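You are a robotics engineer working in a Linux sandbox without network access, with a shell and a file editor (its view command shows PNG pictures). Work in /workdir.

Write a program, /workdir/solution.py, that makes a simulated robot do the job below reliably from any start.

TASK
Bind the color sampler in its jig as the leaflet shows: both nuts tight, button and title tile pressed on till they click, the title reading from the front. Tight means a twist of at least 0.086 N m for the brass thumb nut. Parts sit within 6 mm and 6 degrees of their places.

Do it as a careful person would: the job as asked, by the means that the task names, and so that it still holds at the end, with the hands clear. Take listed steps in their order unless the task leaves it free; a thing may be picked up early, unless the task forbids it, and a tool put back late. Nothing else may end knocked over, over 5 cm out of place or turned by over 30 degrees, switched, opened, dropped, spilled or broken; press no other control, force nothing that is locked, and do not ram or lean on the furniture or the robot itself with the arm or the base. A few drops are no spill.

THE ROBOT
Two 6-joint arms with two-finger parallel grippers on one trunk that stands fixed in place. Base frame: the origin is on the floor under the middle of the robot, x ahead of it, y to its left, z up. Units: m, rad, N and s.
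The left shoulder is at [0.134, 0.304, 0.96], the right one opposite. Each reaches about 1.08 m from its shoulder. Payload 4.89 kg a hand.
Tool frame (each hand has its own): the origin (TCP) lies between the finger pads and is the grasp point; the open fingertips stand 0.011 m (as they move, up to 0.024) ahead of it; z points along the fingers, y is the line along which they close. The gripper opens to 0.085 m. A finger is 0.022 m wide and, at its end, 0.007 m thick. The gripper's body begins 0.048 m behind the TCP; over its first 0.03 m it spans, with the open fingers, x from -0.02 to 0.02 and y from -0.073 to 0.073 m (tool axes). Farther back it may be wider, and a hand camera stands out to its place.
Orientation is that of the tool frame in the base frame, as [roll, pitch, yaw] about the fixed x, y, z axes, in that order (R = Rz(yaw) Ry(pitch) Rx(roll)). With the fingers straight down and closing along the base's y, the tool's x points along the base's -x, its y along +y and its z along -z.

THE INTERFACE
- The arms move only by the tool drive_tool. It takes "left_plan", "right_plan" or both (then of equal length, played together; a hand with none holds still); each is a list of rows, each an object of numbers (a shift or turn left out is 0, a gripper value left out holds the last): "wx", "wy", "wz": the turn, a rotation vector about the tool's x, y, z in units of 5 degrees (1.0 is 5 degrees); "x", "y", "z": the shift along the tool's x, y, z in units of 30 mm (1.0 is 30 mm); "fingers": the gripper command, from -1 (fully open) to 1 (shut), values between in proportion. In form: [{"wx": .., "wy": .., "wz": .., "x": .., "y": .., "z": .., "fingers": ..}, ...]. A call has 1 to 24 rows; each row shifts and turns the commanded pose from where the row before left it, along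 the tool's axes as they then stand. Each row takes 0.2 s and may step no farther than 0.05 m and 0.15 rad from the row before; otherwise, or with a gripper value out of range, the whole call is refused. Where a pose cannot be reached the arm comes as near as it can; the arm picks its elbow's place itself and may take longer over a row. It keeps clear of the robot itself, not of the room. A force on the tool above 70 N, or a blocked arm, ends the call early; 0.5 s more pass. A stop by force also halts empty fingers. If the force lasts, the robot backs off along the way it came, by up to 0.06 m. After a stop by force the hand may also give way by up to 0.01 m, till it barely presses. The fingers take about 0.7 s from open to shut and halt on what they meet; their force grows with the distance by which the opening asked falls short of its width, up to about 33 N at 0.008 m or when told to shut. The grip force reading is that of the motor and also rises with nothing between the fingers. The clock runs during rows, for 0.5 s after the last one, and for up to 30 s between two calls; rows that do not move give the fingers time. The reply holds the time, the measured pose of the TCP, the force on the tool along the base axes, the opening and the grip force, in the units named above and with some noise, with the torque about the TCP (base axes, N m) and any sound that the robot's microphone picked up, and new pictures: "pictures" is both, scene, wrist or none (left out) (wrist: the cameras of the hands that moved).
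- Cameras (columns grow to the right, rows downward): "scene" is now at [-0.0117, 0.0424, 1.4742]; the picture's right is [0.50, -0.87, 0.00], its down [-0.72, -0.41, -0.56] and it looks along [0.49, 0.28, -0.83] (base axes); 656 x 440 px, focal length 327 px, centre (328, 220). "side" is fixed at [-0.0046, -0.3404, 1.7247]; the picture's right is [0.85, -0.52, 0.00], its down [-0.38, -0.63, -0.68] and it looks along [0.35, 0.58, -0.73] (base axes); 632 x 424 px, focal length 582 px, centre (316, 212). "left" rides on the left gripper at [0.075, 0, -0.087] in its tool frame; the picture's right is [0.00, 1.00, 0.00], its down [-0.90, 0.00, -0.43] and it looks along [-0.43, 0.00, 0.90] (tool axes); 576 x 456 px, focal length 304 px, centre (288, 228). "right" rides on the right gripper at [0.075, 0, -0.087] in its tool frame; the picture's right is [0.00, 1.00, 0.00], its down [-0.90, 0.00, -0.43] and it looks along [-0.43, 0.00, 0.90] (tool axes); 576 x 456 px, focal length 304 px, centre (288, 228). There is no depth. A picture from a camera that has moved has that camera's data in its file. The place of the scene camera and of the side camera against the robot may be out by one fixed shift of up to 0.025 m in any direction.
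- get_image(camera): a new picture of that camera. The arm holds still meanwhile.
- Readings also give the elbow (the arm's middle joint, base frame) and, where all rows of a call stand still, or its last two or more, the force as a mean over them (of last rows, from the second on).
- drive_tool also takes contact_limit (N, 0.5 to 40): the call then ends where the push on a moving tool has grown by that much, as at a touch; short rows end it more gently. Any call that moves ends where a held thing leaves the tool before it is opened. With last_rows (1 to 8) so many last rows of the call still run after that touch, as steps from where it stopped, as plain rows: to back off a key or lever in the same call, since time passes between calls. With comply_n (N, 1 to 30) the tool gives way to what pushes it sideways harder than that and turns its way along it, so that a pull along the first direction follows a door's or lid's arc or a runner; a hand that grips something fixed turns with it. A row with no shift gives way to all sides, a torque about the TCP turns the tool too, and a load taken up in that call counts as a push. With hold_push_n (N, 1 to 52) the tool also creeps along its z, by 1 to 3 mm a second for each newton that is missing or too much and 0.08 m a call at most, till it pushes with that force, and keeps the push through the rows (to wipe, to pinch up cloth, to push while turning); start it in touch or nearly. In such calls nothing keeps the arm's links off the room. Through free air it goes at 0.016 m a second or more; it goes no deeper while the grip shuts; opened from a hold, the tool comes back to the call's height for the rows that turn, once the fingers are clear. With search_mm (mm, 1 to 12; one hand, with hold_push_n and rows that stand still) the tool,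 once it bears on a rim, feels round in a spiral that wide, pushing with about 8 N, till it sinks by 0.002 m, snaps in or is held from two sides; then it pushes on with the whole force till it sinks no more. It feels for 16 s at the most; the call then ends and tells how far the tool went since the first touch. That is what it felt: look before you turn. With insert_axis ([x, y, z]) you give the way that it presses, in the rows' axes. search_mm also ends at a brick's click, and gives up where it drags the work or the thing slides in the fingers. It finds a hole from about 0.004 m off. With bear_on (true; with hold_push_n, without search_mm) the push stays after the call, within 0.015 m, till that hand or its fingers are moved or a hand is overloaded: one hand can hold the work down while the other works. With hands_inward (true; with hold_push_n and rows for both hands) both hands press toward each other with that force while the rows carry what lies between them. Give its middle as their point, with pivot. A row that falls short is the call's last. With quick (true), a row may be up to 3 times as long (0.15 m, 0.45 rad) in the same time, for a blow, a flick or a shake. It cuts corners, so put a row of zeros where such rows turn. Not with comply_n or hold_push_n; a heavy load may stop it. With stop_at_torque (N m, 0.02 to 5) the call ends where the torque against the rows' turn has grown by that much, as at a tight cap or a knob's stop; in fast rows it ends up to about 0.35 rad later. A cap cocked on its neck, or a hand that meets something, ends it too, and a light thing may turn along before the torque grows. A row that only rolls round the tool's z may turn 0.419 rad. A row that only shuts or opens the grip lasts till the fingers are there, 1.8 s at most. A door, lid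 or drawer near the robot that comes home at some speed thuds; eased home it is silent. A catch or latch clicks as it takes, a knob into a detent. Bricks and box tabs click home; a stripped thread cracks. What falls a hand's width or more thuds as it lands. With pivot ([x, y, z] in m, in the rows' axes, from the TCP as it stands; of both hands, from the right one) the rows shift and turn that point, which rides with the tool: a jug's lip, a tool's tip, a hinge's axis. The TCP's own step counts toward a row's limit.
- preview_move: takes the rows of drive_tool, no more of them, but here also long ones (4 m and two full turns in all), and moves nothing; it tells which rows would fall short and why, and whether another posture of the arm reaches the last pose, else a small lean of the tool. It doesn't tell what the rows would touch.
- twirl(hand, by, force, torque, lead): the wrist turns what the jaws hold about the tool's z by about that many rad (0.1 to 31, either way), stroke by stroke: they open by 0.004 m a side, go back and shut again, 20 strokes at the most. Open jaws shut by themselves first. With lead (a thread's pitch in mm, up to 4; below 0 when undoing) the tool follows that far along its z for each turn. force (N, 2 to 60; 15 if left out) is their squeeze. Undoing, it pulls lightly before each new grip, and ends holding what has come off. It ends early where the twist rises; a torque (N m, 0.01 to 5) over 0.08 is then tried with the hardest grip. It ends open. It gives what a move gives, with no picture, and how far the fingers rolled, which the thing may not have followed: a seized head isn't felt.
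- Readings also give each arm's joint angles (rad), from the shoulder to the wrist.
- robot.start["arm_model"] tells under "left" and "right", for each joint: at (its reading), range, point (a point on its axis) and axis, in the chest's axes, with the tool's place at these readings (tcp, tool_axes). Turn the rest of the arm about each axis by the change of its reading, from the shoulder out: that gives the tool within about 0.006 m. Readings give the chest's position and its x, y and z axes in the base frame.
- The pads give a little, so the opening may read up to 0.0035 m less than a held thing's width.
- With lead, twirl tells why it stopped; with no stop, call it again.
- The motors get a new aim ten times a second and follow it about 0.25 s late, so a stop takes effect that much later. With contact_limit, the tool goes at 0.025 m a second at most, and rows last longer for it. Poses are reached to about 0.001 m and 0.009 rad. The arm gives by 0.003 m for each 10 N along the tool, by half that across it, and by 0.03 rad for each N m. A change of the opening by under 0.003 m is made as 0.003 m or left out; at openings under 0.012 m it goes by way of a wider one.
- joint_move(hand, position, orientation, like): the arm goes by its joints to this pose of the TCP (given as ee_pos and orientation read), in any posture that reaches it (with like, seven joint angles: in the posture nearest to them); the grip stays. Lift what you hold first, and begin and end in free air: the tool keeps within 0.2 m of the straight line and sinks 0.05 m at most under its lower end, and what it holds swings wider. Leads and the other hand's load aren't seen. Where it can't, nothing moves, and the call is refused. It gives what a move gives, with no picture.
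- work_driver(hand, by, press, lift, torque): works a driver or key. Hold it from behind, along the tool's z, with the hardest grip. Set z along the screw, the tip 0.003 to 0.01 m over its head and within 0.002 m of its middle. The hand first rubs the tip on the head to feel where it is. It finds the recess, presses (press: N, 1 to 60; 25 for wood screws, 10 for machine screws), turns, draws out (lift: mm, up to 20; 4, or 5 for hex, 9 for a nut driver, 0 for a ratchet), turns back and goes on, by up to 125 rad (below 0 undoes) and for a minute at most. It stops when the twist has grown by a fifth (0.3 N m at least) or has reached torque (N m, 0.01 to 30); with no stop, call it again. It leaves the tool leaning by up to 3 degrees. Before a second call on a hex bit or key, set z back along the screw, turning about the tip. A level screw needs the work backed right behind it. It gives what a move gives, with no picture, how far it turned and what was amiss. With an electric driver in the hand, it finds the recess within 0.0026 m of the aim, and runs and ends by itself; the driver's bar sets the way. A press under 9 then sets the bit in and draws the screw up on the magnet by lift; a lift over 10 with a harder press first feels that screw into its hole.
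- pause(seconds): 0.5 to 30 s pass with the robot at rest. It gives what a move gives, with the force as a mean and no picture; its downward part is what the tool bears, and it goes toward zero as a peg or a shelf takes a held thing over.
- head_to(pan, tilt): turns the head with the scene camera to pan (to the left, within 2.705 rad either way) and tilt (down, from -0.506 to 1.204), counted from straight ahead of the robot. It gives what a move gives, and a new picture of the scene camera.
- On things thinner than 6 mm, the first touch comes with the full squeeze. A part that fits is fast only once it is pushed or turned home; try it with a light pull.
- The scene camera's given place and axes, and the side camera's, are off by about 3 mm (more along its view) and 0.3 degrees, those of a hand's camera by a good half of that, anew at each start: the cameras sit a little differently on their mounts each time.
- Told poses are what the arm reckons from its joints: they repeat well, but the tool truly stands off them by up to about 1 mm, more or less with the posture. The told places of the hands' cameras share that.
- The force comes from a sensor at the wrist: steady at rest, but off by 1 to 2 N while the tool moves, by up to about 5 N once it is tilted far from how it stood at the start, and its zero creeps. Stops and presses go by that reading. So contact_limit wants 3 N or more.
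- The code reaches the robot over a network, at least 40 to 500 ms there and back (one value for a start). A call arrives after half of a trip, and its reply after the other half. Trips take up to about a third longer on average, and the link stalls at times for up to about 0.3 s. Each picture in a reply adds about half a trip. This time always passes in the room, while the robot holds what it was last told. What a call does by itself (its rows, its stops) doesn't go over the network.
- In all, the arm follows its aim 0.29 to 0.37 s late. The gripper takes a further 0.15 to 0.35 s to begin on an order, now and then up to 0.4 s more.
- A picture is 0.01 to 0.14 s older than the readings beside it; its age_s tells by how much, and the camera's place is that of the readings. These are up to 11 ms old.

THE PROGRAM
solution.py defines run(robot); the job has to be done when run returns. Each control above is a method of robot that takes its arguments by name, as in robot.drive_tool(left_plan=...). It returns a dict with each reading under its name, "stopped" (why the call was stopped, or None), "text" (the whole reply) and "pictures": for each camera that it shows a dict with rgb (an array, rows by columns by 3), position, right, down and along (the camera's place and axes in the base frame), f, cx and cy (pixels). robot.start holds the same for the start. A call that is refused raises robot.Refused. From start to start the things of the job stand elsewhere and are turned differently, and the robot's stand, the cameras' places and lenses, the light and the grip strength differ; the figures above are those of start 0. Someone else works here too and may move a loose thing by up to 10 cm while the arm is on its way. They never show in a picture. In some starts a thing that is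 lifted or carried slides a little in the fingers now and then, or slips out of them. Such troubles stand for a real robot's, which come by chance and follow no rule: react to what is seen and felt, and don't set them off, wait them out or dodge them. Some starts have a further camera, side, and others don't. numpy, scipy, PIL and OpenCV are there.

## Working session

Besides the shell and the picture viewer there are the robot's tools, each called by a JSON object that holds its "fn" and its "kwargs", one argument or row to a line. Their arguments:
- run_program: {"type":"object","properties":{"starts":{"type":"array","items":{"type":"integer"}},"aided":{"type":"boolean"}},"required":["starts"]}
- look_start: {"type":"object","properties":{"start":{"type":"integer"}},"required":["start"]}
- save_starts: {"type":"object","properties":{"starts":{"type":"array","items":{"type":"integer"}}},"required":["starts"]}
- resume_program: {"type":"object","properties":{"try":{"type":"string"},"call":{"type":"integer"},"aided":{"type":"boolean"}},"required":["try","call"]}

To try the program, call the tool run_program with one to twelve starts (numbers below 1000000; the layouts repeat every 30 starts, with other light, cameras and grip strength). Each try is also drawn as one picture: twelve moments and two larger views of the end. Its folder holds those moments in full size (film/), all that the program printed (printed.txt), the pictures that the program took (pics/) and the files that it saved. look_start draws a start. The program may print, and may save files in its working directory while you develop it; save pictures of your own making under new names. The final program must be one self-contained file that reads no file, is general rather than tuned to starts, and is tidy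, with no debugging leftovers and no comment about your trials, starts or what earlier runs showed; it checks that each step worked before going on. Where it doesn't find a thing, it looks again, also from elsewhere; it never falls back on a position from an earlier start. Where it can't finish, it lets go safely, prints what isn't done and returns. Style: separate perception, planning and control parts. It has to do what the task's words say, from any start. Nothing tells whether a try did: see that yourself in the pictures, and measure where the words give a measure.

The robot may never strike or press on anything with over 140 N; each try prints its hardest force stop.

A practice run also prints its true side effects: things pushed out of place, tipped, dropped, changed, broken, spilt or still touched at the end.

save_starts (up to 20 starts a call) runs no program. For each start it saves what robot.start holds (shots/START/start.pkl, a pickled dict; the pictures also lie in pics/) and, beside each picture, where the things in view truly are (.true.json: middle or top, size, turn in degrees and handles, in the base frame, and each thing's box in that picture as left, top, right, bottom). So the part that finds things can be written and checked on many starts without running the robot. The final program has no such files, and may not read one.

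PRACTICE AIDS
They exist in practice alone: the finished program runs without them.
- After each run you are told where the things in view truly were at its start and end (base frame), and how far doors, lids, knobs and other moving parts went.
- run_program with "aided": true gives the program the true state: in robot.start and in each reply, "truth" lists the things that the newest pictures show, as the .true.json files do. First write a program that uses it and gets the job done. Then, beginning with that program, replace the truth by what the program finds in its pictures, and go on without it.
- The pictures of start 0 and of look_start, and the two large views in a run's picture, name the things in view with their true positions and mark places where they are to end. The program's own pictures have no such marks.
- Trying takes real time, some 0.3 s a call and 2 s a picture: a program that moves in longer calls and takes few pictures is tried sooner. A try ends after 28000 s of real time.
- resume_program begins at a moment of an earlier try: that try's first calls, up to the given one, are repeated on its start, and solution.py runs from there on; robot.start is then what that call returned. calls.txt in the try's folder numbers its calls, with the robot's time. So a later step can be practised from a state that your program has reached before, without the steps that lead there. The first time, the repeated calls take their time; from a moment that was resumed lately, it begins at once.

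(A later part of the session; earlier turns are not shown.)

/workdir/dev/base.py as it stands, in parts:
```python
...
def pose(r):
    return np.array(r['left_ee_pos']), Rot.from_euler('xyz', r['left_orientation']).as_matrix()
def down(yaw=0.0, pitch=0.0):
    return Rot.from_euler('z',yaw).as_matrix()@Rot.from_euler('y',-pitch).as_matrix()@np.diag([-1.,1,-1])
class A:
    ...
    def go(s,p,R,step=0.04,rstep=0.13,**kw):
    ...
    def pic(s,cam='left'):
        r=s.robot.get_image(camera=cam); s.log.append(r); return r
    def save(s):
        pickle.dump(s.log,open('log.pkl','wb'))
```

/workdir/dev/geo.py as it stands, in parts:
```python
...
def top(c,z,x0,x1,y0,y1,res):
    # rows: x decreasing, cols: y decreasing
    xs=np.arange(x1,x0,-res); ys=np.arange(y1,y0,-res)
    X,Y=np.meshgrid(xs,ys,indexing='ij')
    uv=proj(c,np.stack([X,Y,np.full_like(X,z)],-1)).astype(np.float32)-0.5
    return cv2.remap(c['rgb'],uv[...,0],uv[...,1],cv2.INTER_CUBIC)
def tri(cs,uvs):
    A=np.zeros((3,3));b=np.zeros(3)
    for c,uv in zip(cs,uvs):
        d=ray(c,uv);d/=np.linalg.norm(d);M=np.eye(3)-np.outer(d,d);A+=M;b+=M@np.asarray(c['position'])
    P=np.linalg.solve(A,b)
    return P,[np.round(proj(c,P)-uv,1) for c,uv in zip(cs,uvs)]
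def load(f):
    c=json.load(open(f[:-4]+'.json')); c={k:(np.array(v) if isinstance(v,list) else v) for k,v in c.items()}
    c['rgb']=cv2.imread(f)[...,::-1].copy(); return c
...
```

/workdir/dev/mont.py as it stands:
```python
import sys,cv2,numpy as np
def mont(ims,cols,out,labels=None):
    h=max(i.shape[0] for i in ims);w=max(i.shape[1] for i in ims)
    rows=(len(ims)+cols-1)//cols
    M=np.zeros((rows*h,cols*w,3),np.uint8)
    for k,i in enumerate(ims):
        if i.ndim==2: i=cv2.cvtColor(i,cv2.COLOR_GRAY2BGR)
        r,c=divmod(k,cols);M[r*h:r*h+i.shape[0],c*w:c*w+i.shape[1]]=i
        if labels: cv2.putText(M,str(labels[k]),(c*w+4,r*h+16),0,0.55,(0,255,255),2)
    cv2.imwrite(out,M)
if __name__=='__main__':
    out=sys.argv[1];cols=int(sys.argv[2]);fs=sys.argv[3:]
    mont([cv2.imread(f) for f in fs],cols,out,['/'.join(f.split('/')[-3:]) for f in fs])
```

{"fn": "run_program", "kwargs": {
  "starts": [0]
}}

```text
start 0: the program ran to its end; ended at 120 s after 89 calls; force stops 0; side effects: none; picture: runs/004_start0/film.png
truly, at the start (base frame, m): blue painted leaf middle [0.458, 0.635, 0.757], turned -84.0 degrees; cream spacer strip middle [0.36, 0.475, 0.755], turned -90.0 degrees; green painted leaf middle [0.367, 0.099, 0.757], turned -98.0 degrees; cream spacer strip middle [0.365, 0.428, 0.755], turned -96.0 degrees; yellow painted leaf middle [0.342, 0.669, 0.757], turned -95.0 degrees; cream spacer strip middle [0.359, 0.38, 0.755], turned -101.0 degrees; orange painted leaf middle [0.46, 0.072, 0.757], turned -89.0 degrees; cream spacer strip middle [0.355, 0.328, 0.755], turned -90.0 degrees; red painted leaf middle [0.546, 0.636, 0.757], turned -87.0 degrees; cream spacer strip middle [0.36, 0.244, 0.755], turned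 -95.0 degrees; black front cover middle [0.545, 0.08, 0.758], turned -90.0 degrees; brass thumb nut middle [0.551, 0.414, 0.745], turned -12.0 degrees; brass thumb nut middle [0.468, 0.484, 0.745], turned -88.0 degrees; title tile middle [0.444, 0.224, 0.744], turned -106.0 degrees; teal button middle [0.563, 0.269, 0.745], turned -103.0 degrees; green sample album middle [0.539, -0.279, 1.122], turned -90.0 degrees
truly, at the end (base frame, m): blue painted leaf middle [0.458, 0.635, 0.757], turned -84.0 degrees; cream spacer strip middle [0.36, 0.475, 0.755], turned -90.0 degrees; green painted leaf middle [0.367, 0.099, 0.757], turned -98.0 degrees; cream spacer strip middle [0.365, 0.428, 0.755], turned -96.0 degrees; yellow painted leaf middle [0.342, 0.669, 0.757], turned -95.0 degrees; cream spacer strip middle [0.359, 0.38, 0.755], turned -101.0 degrees; orange painted leaf middle [0.46, 0.072, 0.757], turned -89.0 degrees; cream spacer strip middle [0.355, 0.328, 0.755], turned -90.0 degrees; red painted leaf middle [0.546, 0.636, 0.757], turned -87.0 degrees; cream spacer strip middle [0.36, 0.244, 0.755], turned -95.0 degrees; black front cover middle [0.545, 0.08, 0.758], turned -90.0 degrees; brass thumb nut middle [0.551, 0.414, 0.745], turned -12.0 degrees; brass thumb nut middle [0.468, 0.484, 0.745], turned -88.0 degrees; title tile middle [0.444, 0.224, 0.744], turned -106.0 degrees; teal button middle [0.563, 0.269, 0.745], turned -103.0 degrees; black back cover middle [0.49, 0.365, 0.772], turned -90.0 degrees
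.3 -8.8] [ 0.002   0.0046 -0.0038] 62.2
up3 [-0.4 -0.3 -5.7] [ 0.002   0.0066 -0.0038] 63.5
up3 [-0.2 -0.4 -2.5] [ 0.002   0.0046 -0.0038] 64.6
up3 [-0.2 -0.4  0.3] [ 0.002   0.0046 -0.0038] 65.9
pause [-0.2 -0.4  0.2] [ 0.002   0.0046 -0.0038] 68.8
go [0.485 0.43  0.83 ] err [-0.3  0.3  0.1] [-0.002  -0.0036  0.0032] t 70.2 [-0.346, 0.143, 0.0, 2.334, 2.48, 1.569, -1.913]
go [0.485 0.4   0.83 ] err [ 0.3 -0.4 -0.1] [ 0.007   0.0016 -0.0038] t 72.2 [-0.267, 0.148, 0.0, 2.328, 2.477, 1.58, -1.843]
go [0.485 0.47  0.83 ] err [-0.3 -0.1  0. ] [-0.005  -0.0036  0.0042] t 74.2 [-0.44, 0.15, 0.0, 2.327, 2.475, 1.564, -2.007]
go [0.43 0.4  0.83] err [-0.5  0.5 -0.2] [-0.002   0.0016 -0.0058] t 76.5 [-0.319, 0.023, 0.0, 2.473, 2.492, 1.569, -1.895]
go [0.54 0.4  0.83] err [ 0.8 -0.3  0. ] [0.004  0.0046 0.0032] t 78.8 [-0.239, 0.26, 0.0, 2.176, 2.433, 1.574, -1.806]
go [0.485 0.43  0.83 ] err [-0.8  0.9 -0.6] [-0.0036 -0.005   0.0016] t 83.0 [-0.351, 0.143, 0.0, 2.339, 2.485, 1.566, -0.349]
go [0.45 0.43 0.83] err [0.  0.  0.8] [ 0.0004  0.004  -0.0014] t 85.7 [-0.545, 0.126, 0.0, 2.768, 3.327, 1.323, -0.49]
go [0.485 0.43  0.83 ] err [ 0.2 -0.4 -0.9] [ 0.002  -0.0016  0.0018] t 90.0 [-0.342, 0.147, 0.0, 2.334, 2.484, 1.573, 1.229]
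go [0.485 0.38  0.83 ] err [-0.2  0.1  0.8] [ 0.0036 -0.002  -0.0056] t 94.3 [-0.223, 0.147, 0.0, 2.327, 2.475, 1.574, -0.23]
go [0.36 0.43 0.8 ] err [-0.2 -1.1 -0.6] [-0.007   0.0036  0.0052] t 98.6 [-0.497, -0.049, 0.0, 2.683, 2.627, 1.566, -2.063]
go [0.458 0.635 0.83 ] err [ 0.4 -0.1  1.1] [-0.     -0.0016 -0.0018] t 101.4 [-0.796, 0.201, 0.0, 2.258, 2.459, 1.569, -2.368]
go [0.458 0.635 0.79 ] err [-0.3  0.  -0.1] [ 0.003  -0.0036 -0.0018] t 104.0 [-0.796, 0.302, 0.0, 2.292, 2.597, 1.571, -2.368]
go [0.458 0.635 0.85 ] err [0.5 0.1 0.1] [ 0.      0.0036 -0.0018] t 106.2 [-0.794, 0.157, 0.0, 2.236, 2.391, 1.573, -2.365]
go [0.545 0.08  0.83 ] err [ 1.8 -0.2 -0.3] [0.001  0.0036 0.0052] t 110.3 [0.382, 0.469, 0.0, 1.85, 2.316, 1.571, -1.183]
go [0.545 0.03  0.8  ] err [0.9 0.4 0.6] [ 0.      0.0016 -0.0018] t 112.9 [0.459, 0.569, 0.0, 1.778, 2.347, 1.571, -1.114]
go [0.545 0.08  0.85 ] err [-0.6  0.3 -0.2] [-0.005  -0.0006 -0.0018] t 115.0 [0.38, 0.431, 0.0, 1.847, 2.279, 1.567, -1.19]
go [0.563 0.25  0.8  ] err [-0.3  0.8  0.6] [ 0.002  -0.0016  0.0072] t 117.0 [0.07, 0.41, 0.0, 2.061, 2.473, 1.573, -1.494]
go [0.444 0.2   0.79 ] err [-0.4  0.1 -0.3] [ 0.007  -0.0056 -0.0018] t 119.5 [0.216, 0.286, 0.0, 2.316, 2.606, 1.578, -1.356]
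```

```bash
cd /workdir; cut -c1-150 runs/004_start0/printed.txt | head -55; python3 dev/mont.py view/a.png 3 $(ls runs/004_start0/pics/*left.png | tail -n +2| head -9);  python3 dev/mont.py view/b.png 3 $(ls runs/004_start0/pics/*left.png | tail -9)
```

```text
go [0.45 0.36 0.92] err [-0.6  0.1  0. ] [ 0.003  -0.0016 -0.0038] t 3.5 [-0.192, -0.129, 0.0, 2.295, 2.168, 1.574, -1.768]
go [0.485 0.36  0.82 ] err [ 0.2 -0.1  0.1] [-0.005   0.0036  0.0072] t 6.5 [-0.18, 0.18, 0.0, 2.325, 2.501, 1.566, -1.744]
go [0.485 0.36  0.82 ] err [ 0.   0.2 -0.1] [ 0.007  -0.0016 -0.0038] t 7.8 [-0.175, 0.18, 0.0, 2.33, 2.512, 1.576, -1.747]
go [0.485 0.36  0.82 ] err [0.2 0.1 0. ] [-0.005   0.0016 -0.0038] t 9.0 [-0.18, 0.18, 0.0, 2.328, 2.505, 1.566, -1.754]
go [0.485 0.36  0.82 ] err [0.  0.1 0. ] [-0.002  -0.0056  0.0052] t 10.3 [-0.178, 0.178, 0.0, 2.334, 2.517, 1.569, -1.744]
go [0.485 0.36  0.82 ] err [ 0.1  0.  -0.1] [ 0.002   0.0046 -0.0038] t 11.5 [-0.176, 0.182, 0.0, 2.325, 2.499, 1.574, -1.749]
zero [0.1 0.  0. ] [ 0.002   0.0046 -0.0038] 13.5
zero [0.1 0.  0. ] [ 0.002   0.0046 -0.0038] 14.8
zero [0.1 0.  0. ] [ 0.002   0.0046 -0.0038] 16.0
+0.2 y [0.1 0.  0. ] [ 0.002   0.0046 -0.0038] 17.3
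+0.2 y [0.1 0.  0. ] [ 0.002   0.0046 -0.0038] 18.5
+0.2 y [0.1 0.  0. ] [ 0.002   0.0046 -0.0038] 19.8
+0.2 y [0.1 0.  0. ] [ 0.002   0.0046 -0.0038] 21.0
+0.2 y [0.1 0.  0. ] [ 0.002   0.0046 -0.0038] 22.3
+0.2 y [-0.2  1.   0.5] [ 0.002   0.0046 -0.0038] 23.5
+0.2 y [-0.2  1.   0.4] [ 0.002   0.0046 -0.0038] 24.7
+0.2 y [-0.2  1.   0.4] [ 0.002   0.0046 -0.0038] 25.9
+0.2 y [-0.2  1.   0.4] [ 0.002   0.0046 -0.0038] 27.1
+0.2 y [-0.2  1.   0.5] [ 0.002   0.0046 -0.0038] 28.5
-0.2 y [-0.3  1.   0.4] [ 0.002   0.0046 -0.0038] 29.8
-0.2 y [-0.2  1.   0.4] [ 0.002   0.0046 -0.0038] 31.0
-0.2 y [-0.2  1.   0.5] [ 0.002   0.0046 -0.0038] 32.4
-0.2 y [-0.2  1.   0.4] [ 0.002   0.0046 -0.0038] 33.6
-0.2 y [-0.2  1.   0.5] [ 0.002   0.0046 -0.0038] 34.8
-0.2 y [-0.3  1.   0.4] [ 0.002   0.0046 -0.0038] 36.0
-0.2 y [ 0.1 -0.1  0.3] [ 0.002   0.0046 -0.0038] 37.2
-0.2 y [ 0.2 -0.1  0.4] [ 0.002   0.0046 -0.0038] 38.5
-0.2 y [ 0.1 -0.1  0.3] [ 0.002   0.0046 -0.0038] 39.7
-0.2 y [ 0.2 -0.1  0.4] [ 0.002   0.0046 -0.0038] 40.9
rz [ 0.1 -0.1  0.3] [ 0.002   0.0046 -0.0038] 42.1
rz [ 0.1 -0.1  0.4] [ 0.002   0.0046 -0.0038] 43.3
rz [ 0.2 -0.1  0.4] [ 0.002   0.0046 -0.0038] 44.6
rz [ 0.1 -0.1  0.4] [ 0.002   0.0056 -0.0118] 45.9
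rz [ 0.1 -0.1  0.4] [ 0.002   0.0056 -0.0118] 47.1
rz [ 0.1 -0.1  0.4] [ 0.002   0.0056 -0.0118] 48.3
-rz [ 0.2 -0.1  0.4] [ 0.002   0.0056 -0.0118] 49.6
-rz [ 0.1 -0.1  0.4] [ 0.002   0.0056 -0.0118] 50.8
-rz [ 0.1 -0.1  0.4] [ 0.002   0.0056 -0.0118] 52.0
-rz [ 0.2 -0.1  0.4] [ 0.001   0.0056 -0.0038] 53.3
-rz [ 0.2 -0.1  0.4] [ 0.001   0.0056 -0.0038] 54.6
-rz [ 0.2 -0.1  0.4] [ 0.001   0.0056 -0.0038] 55.9
dn3 [-0.6 -0.5 -2.9] [ 0.001   0.0066 -0.0038] 57.2
dn3 [-0.3 -0.5 -5.7] [ 0.002   0.0046 -0.0038] 58.4
dn3 [-0.3 -0.4 -8.8] [ 0.002   0.0046 -0.0038] 59.7
dn3 [ -0.5  -0.5 -11.9] [ 0.002   0.0066 -0.0038] 60.9
up3 [-0.3 -0.3 -8.8] [ 0.002   0.0046 -0.0038] 62.2
up3 [-0.4 -0.3 -5.7] [ 0.002   0.0066 -0.0038] 63.5
up3 [-0.2 -0.4 -2.5] [ 0.002   0.0046 -0.0038] 64.6
up3 [-0.2 -0.4  0.3] [ 0.002   0.0046 -0.0038] 65.9
pause [-0.2 -0.4  0.2] [ 0.002   0.0046 -0.0038] 68.8
go [0.485 0.43  0.83 ] err [-0.3  0.3  0.1] [-0.002  -0.0036  0.0032] t 70.2 [-0.346, 0.143, 0.0, 2.334, 2.48, 1.569, -1.913]
go [0.485 0.4   0.83 ] err [ 0.3 -0.4 -0.1] [ 0.007   0.0016 -0.0038] t 72.2 [-0.267, 0.148, 0.0, 2.328, 2.477, 1.58, -1.843]
go [0.485 0.47  0.83 ] err [-0.3 -0.1  0. ] [-0.005  -0.0036  0.0042] t 74.2 [-0.44, 0.15, 0.0, 2.327, 2.475, 1.564, -2.007]
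go [0.43 0.4  0.83] err [-0.5  0.5 -0.2] [-0.002   0.0016 -0.0058] t 76.5 [-0.319, 0.023, 0.0, 2.473, 2.492, 1.569, -1.895]
go [0.54 0.4  0.83] err [ 0.8 -0.3  0. ] [0.004  0.0046 0.0032] t 78.8 [-0.239, 0.26, 0.0, 2.176, 2.433, 1.574, -1.806]
```

View /workdir/view/a.png

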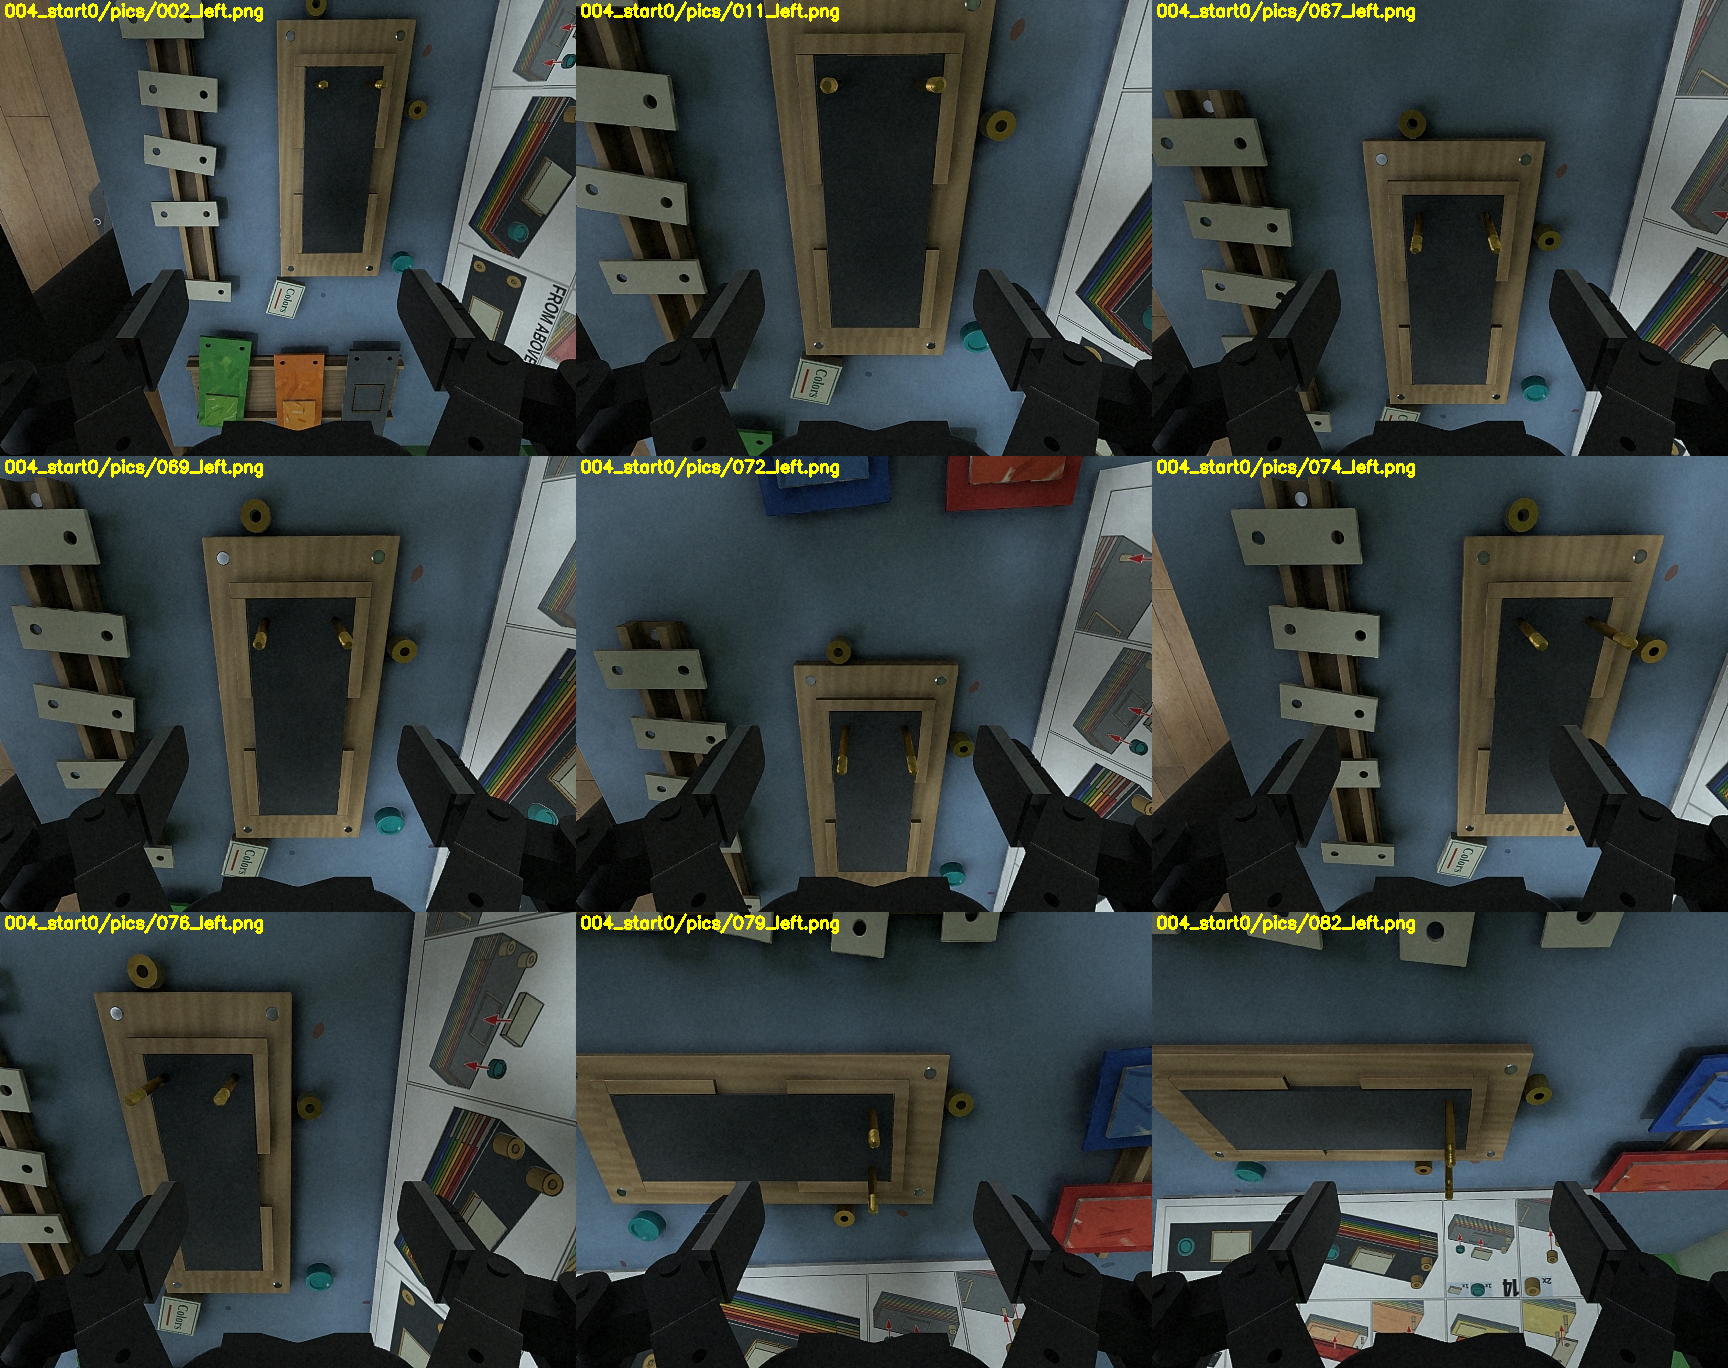

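View /workdir/view/b.png

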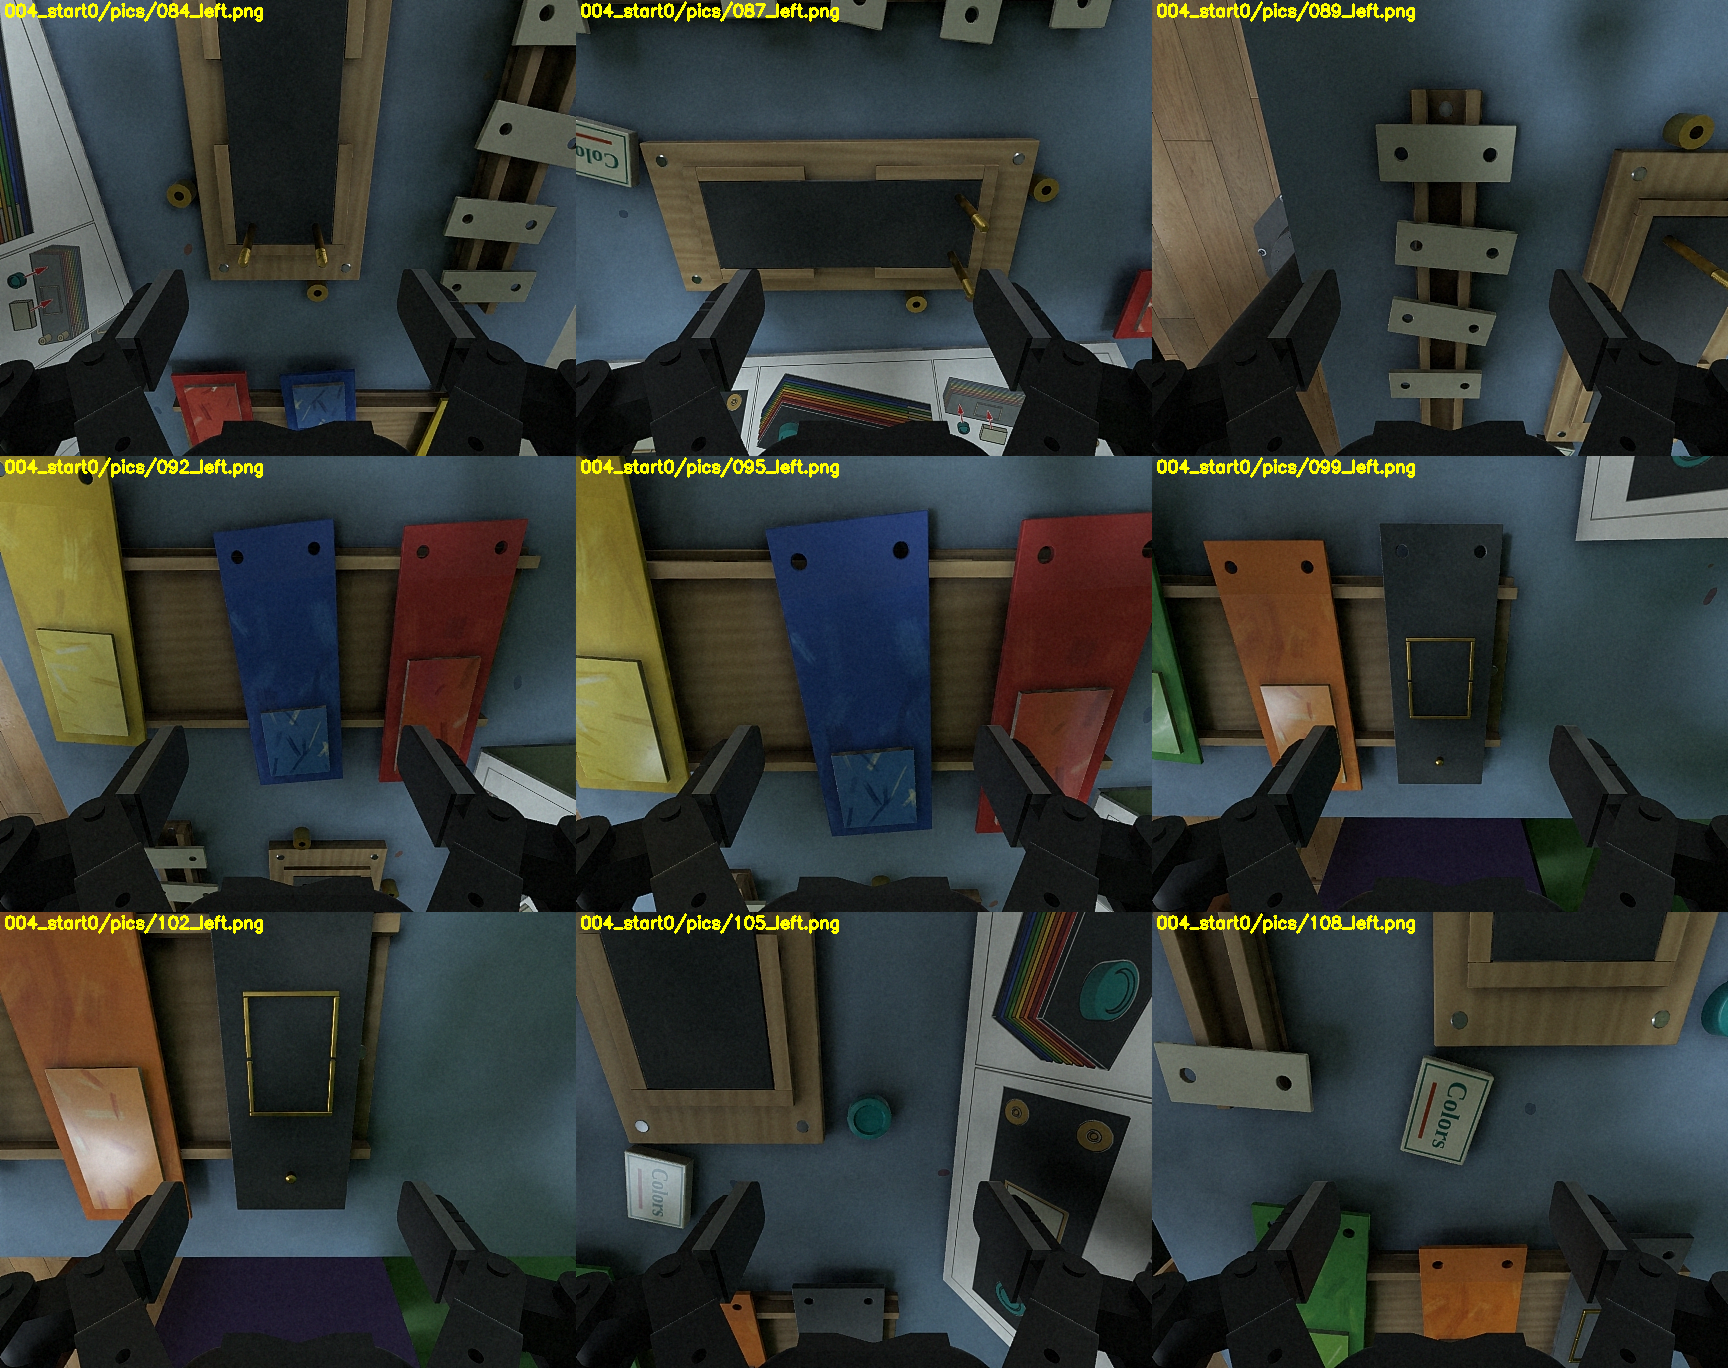

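```bash
cd /workdir; cat > dev/crop.py <<'E'
import cv2,numpy as np
def crop(f,x,y,w,h,s,gain=1.8):
    i=cv2.imread(f) if isinstance(f,str) else f[...,::-1]
    i=i[max(y,0):y+h,max(x,0):x+w]
    i=cv2.resize(i,None,fx=s,fy=s,interpolation=cv2.INTER_CUBIC)
    return np.clip(i.astype(float)*gain,0,255).astype(np.uint8)
E
python3 - <<'E'
import sys; sys.path.insert(0,'dev')
from crop import *; from mont import mont
d='runs/004_start0/pics/';e='runs/003_start0/pics/'
ims=[crop(d+'011_left.png',210,25,190,110,4),crop(d+'069_left.png',220,115,190,110,4),crop(d+'089_left.png',420,150,156,160,3),crop(e+'015_left.png',200,0,190,110,4),crop(d+'102_left.png',220,70,150,220,2.5),crop(d+'105_left.png',230,160,130,90,6),crop(d+'089_left.png',210,110,190,110,4),crop(e+'020_left.png',400,200,176,130,4)]
mont(ims,2,'view/a.png')
E
```

```text
(no output)
```

View /workdir/view/a.png

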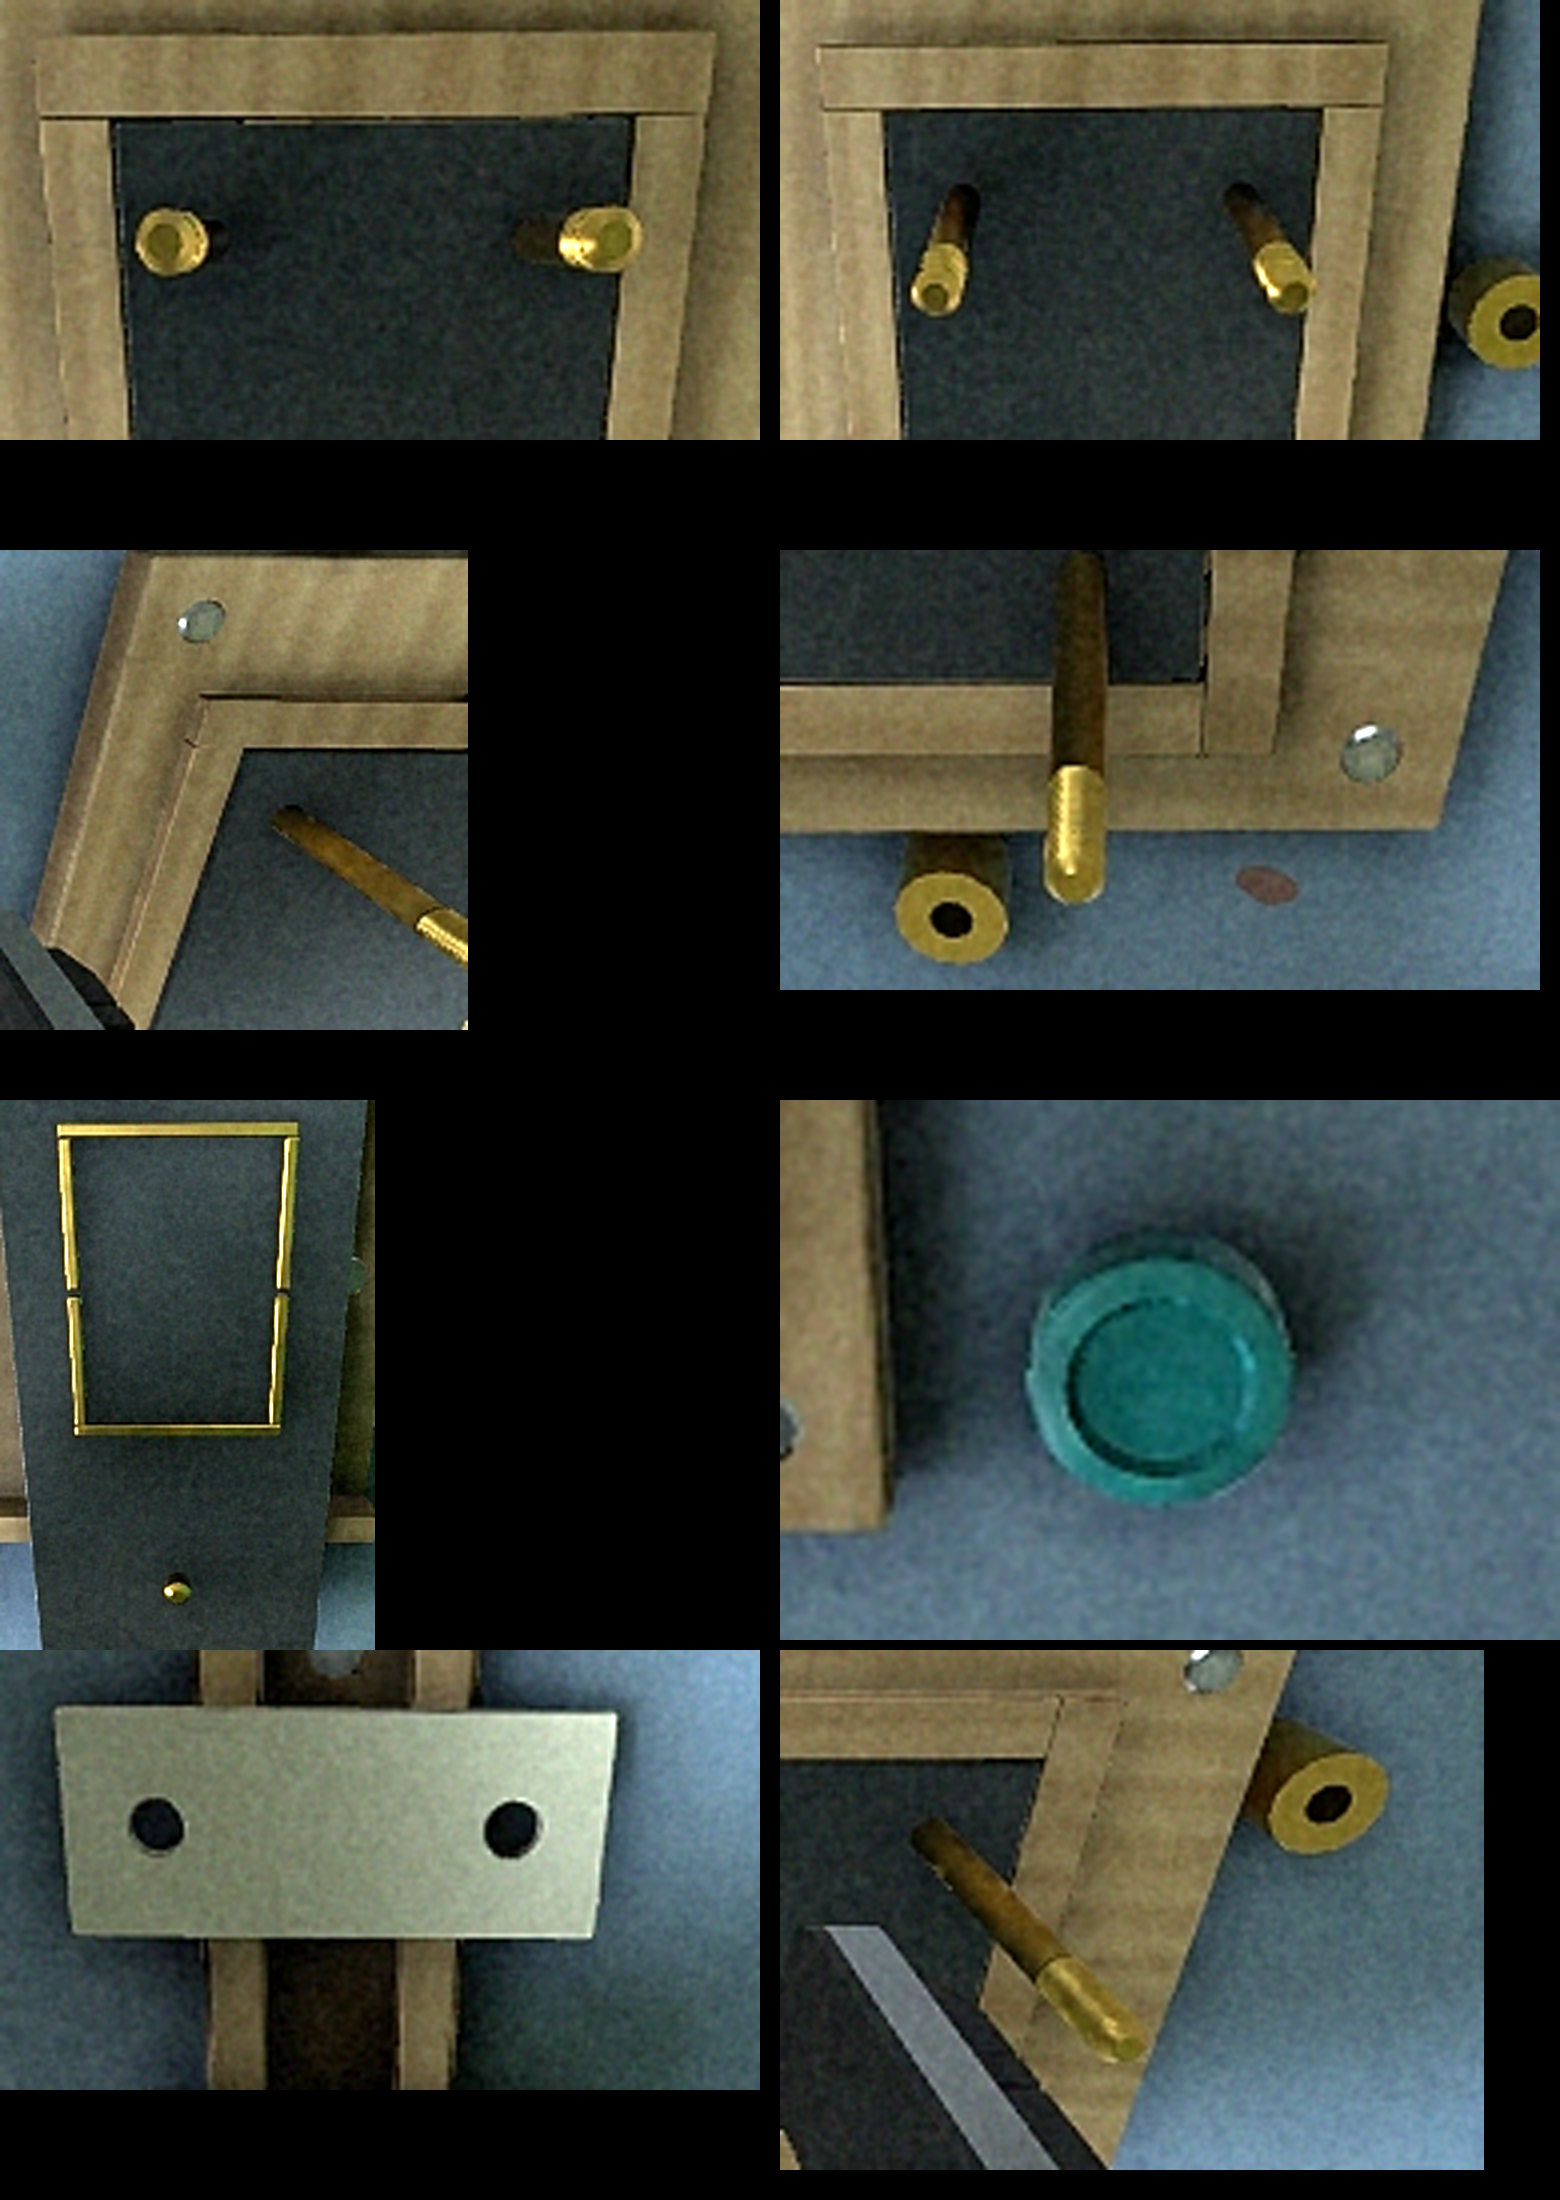

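```bash
cd /workdir; python3 - <<'E'
import sys; sys.path.insert(0,'dev')
from geo import *; from mont import mont
d='runs/004_start0/pics/';e='runs/003_start0/pics/'
L=lambda n,dd=d: load(f'{dd}{n:03d}_left.png')
np.set_printoptions(precision=4,suppress=True)
c69,c76,c11,c74=L(69),L(76),L(11),L(74)
for a,b in zip([(203,80),(399,79),(359,381),(233,382)],[(95,80),(291,80),(290,381),(164,381)]): print(tri([c69,c76],[a,b]))
print('tips',tri([c11,c69],[(250.5,85.5),(258,189.3)]),tri([c11,c69],[(363.5,85),(349,189)]))
print('wall',tri([c11,c69],[(210+110/4,25+117/4),(220+(884-780)/4,115+110/4)]),tri([c11,c69],[(210+636/4,25+114/4),(220+(1324-780)/4,115+110/4)]))
ims=[]
def T(c,z,*a):
    i=top(c,z,*a)[...,::-1]; i=np.clip(i*1.8,0,255).astype(np.uint8).copy()
    x0,x1,y0,y1,res=a
    for x in np.arange(np.ceil(x0*100),x1*100): r=int((x1-x/100)/res); cv2.line(i,(0,r),(8,r),(0,255,255)); cv2.putText(i,'%d'%x,(9,r+4),0,0.35,(0,255,255))
    for y in np.arange(np.ceil(y0*100),y1*100): r=int((y1-y/100)/res); cv2.line(i,(r,0),(r,8),(0,255,255)); cv2.putText(i,'%d'%y,(r-6,20),0,0.35,(0,255,255))
    return i
ims.append(T(c11,0.752,0.43,0.55,0.24,0.49,0.0002))
ims.append(T(L(99),0.757,0.505,0.585,-0.02,0.18,0.0002))
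ims.append(T(L(95),0.757,0.41,0.505,0.54,0.74,0.0002))
cv2.imwrite('view/a.png',np.vstack([np.pad(i,((0,0),(0,1251-i.shape[1]),(0,0))) for i in ims]))
E
```

```text
(array([0.4416, 0.4768, 0.7454]), [array([0. , 0.5]), array([-0.1, -0.5])])
(array([0.5407, 0.4771, 0.7455]), [array([-0.1,  0.2]), array([ 0. , -0.1])])
(array([0.5419, 0.2558, 0.7452]), [array([0. , 0.1]), array([-0. , -0.2])])
(array([0.4391, 0.2558, 0.7459]), [array([ 0., -0.]), array([-0.,  0.])])
tips (array([0.4718, 0.4347, 0.793 ]), [array([0.1, 0. ]), array([-0.1,  0. ])]) (array([0.5102, 0.4348, 0.7931]), [array([0.5, 0. ]), array([-0.4, -0. ])])
wall (array([0.4621, 0.4471, 0.7516]), [array([ 0.5, -0. ]), array([-0.4,  0. ])]) (array([0.5201, 0.4472, 0.7528]), [array([0.3, 0. ]), array([-0.3, -0. ])])
```

View /workdir/view/a.png

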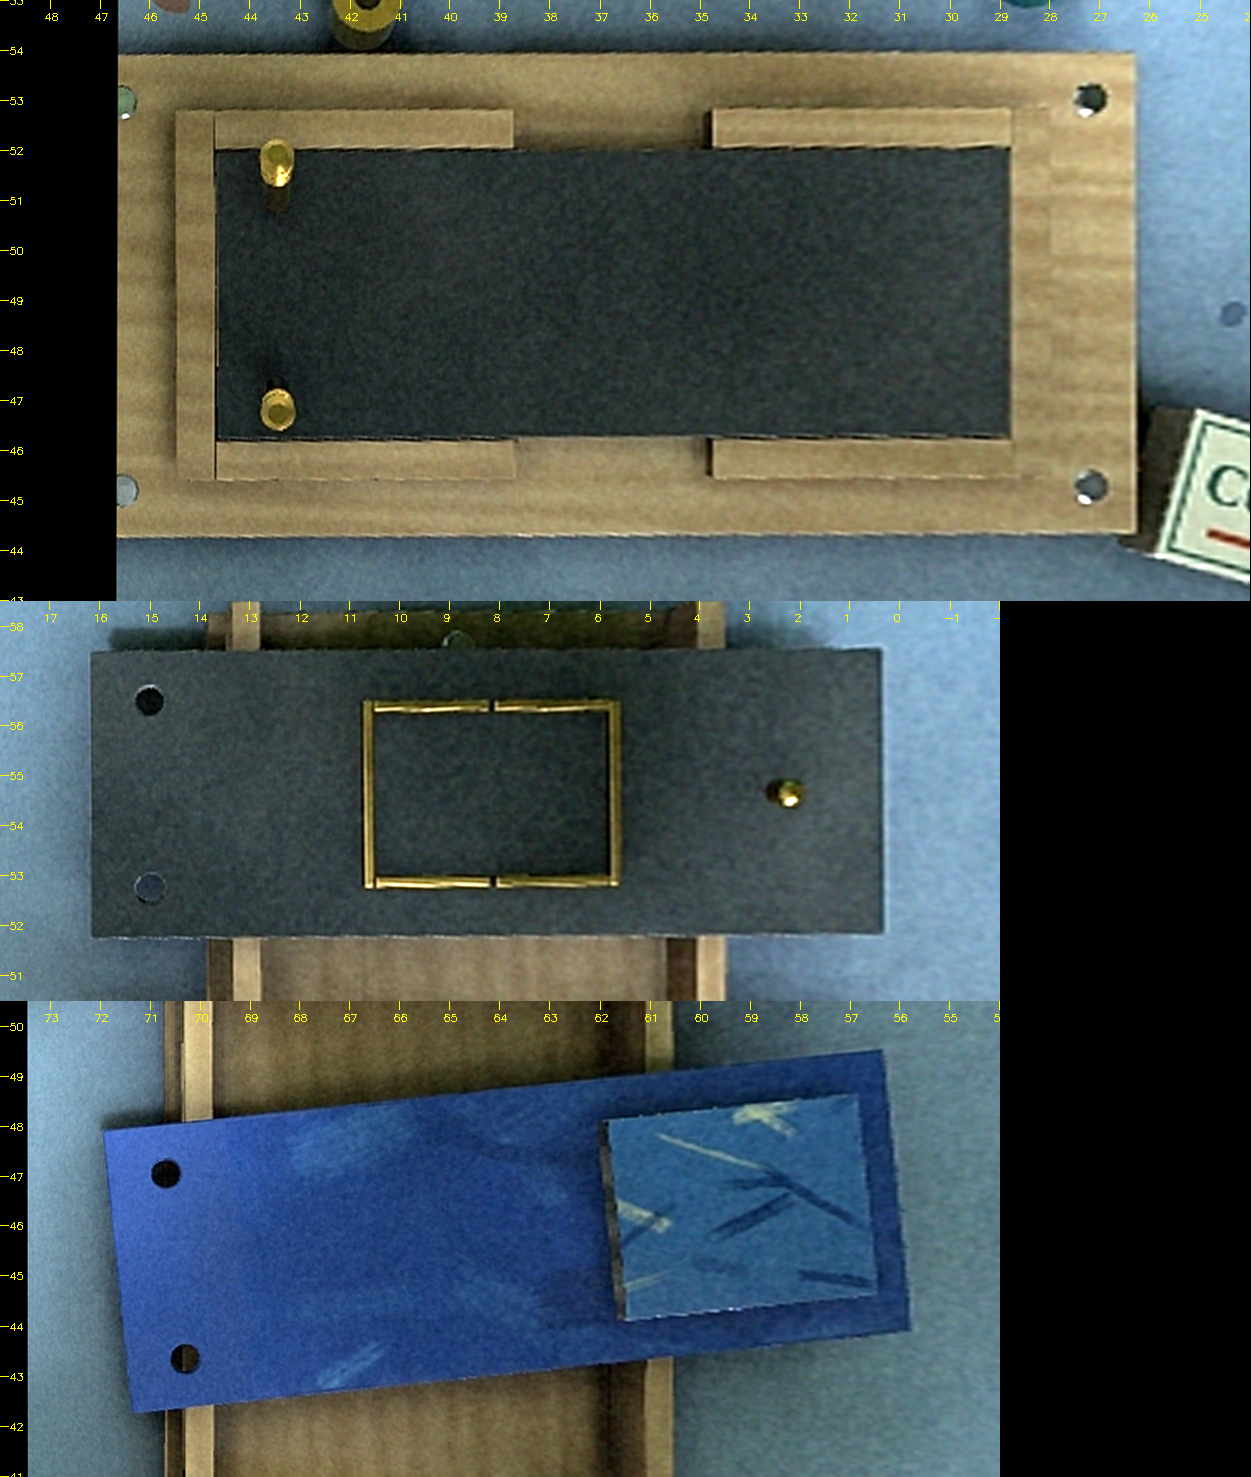

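```bash
cd /workdir; cat dev/base.py > solution.py; cat >> solution.py <<'E'
def run(robot):
    a=A(robot)
    Y=-np.pi/2
    P=[0.485,0.36,0.84]
    a.go(P,down(Y))
    def st(tag):
        p,R=pose(a.r); print(tag,((p-P)*1000).round(2),Rot.from_matrix(R@down(Y).T).as_rotvec().round(4),a.r['t'],a.r['left_force'],a.r['left_gripper_width'],a.r['stopped'])
    def mv(rows,tag,**kw):
        a.r=robot.drive_tool(left_plan=[{k:(v/30 if k in 'xyz' else v/87.27 if k[0]=='w' else v) for k,v in r.items()} for r in rows],**kw); st(tag)
    for i in range(16): mv([{'x':0.3}],'+x %.1f'%(0.3*(i+1)))
    for i in range(16): mv([{'x':-0.3}],'-x %.1f'%(4.8-0.3*(i+1)))
    for i in range(3): mv([{'x':5},{},{'x':-5}],'x out back')
    for i in range(3): mv([{'x':-5},{},{'x':5}],'-x out back')
    for i in range(3): mv([{'y':5},{},{'y':-5}],'y out back')
    for i in range(4): mv([{'z':-5},{},{'z':5}],'z out back')
    for i in range(3): mv([{'z':-30},{},{'z':30}],'zz out back')
    for i in range(10): mv([{'wz':2}],'+wz %.1f'%(2*(i+1)))
    for i in range(10): mv([{'wz':-2}],'-wz %.1f'%(20-2*(i+1)))
    for i in range(2): mv([{'wz':30},{},{'wz':-30}],'wz out back')
    for i in range(2): mv([{'wz':-30},{},{'wz':30}],'-wz out back')
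    for i in range(8): mv([{'x':0.3}],'c+x %.1f'%(0.3*(i+1)),contact_limit=10)
    for i in range(8): mv([{'x':-0.3}],'c-x',contact_limit=10)
    for i in range(6): mv([{'x':0.3,'z':2}],'xz %.1f'%(0.3*(i+1)))
    for i in range(6): mv([{'x':-0.3,'z':-2}],'-xz')
    for g in (1,0.5,0.25,-0.36,-0.6,-1):
        a.g=g
        mv([{'fingers':g}],'g')
        a.go([0.49,0.34,0.785 if g>0 else 0.78],down(0))
        mv([{'z':2}]*12,'touch',contact_limit=4)
        print(a.r['text'] if g==1 else '')
        mv([{}]*2,'stay')
        mv([{'z':-1}],'up1')
        mv([{'z':-1}],'up1')
        mv([{'z':-15}],'up')
        a.pic()
    a.save()
E
```

```text
(no output)
```

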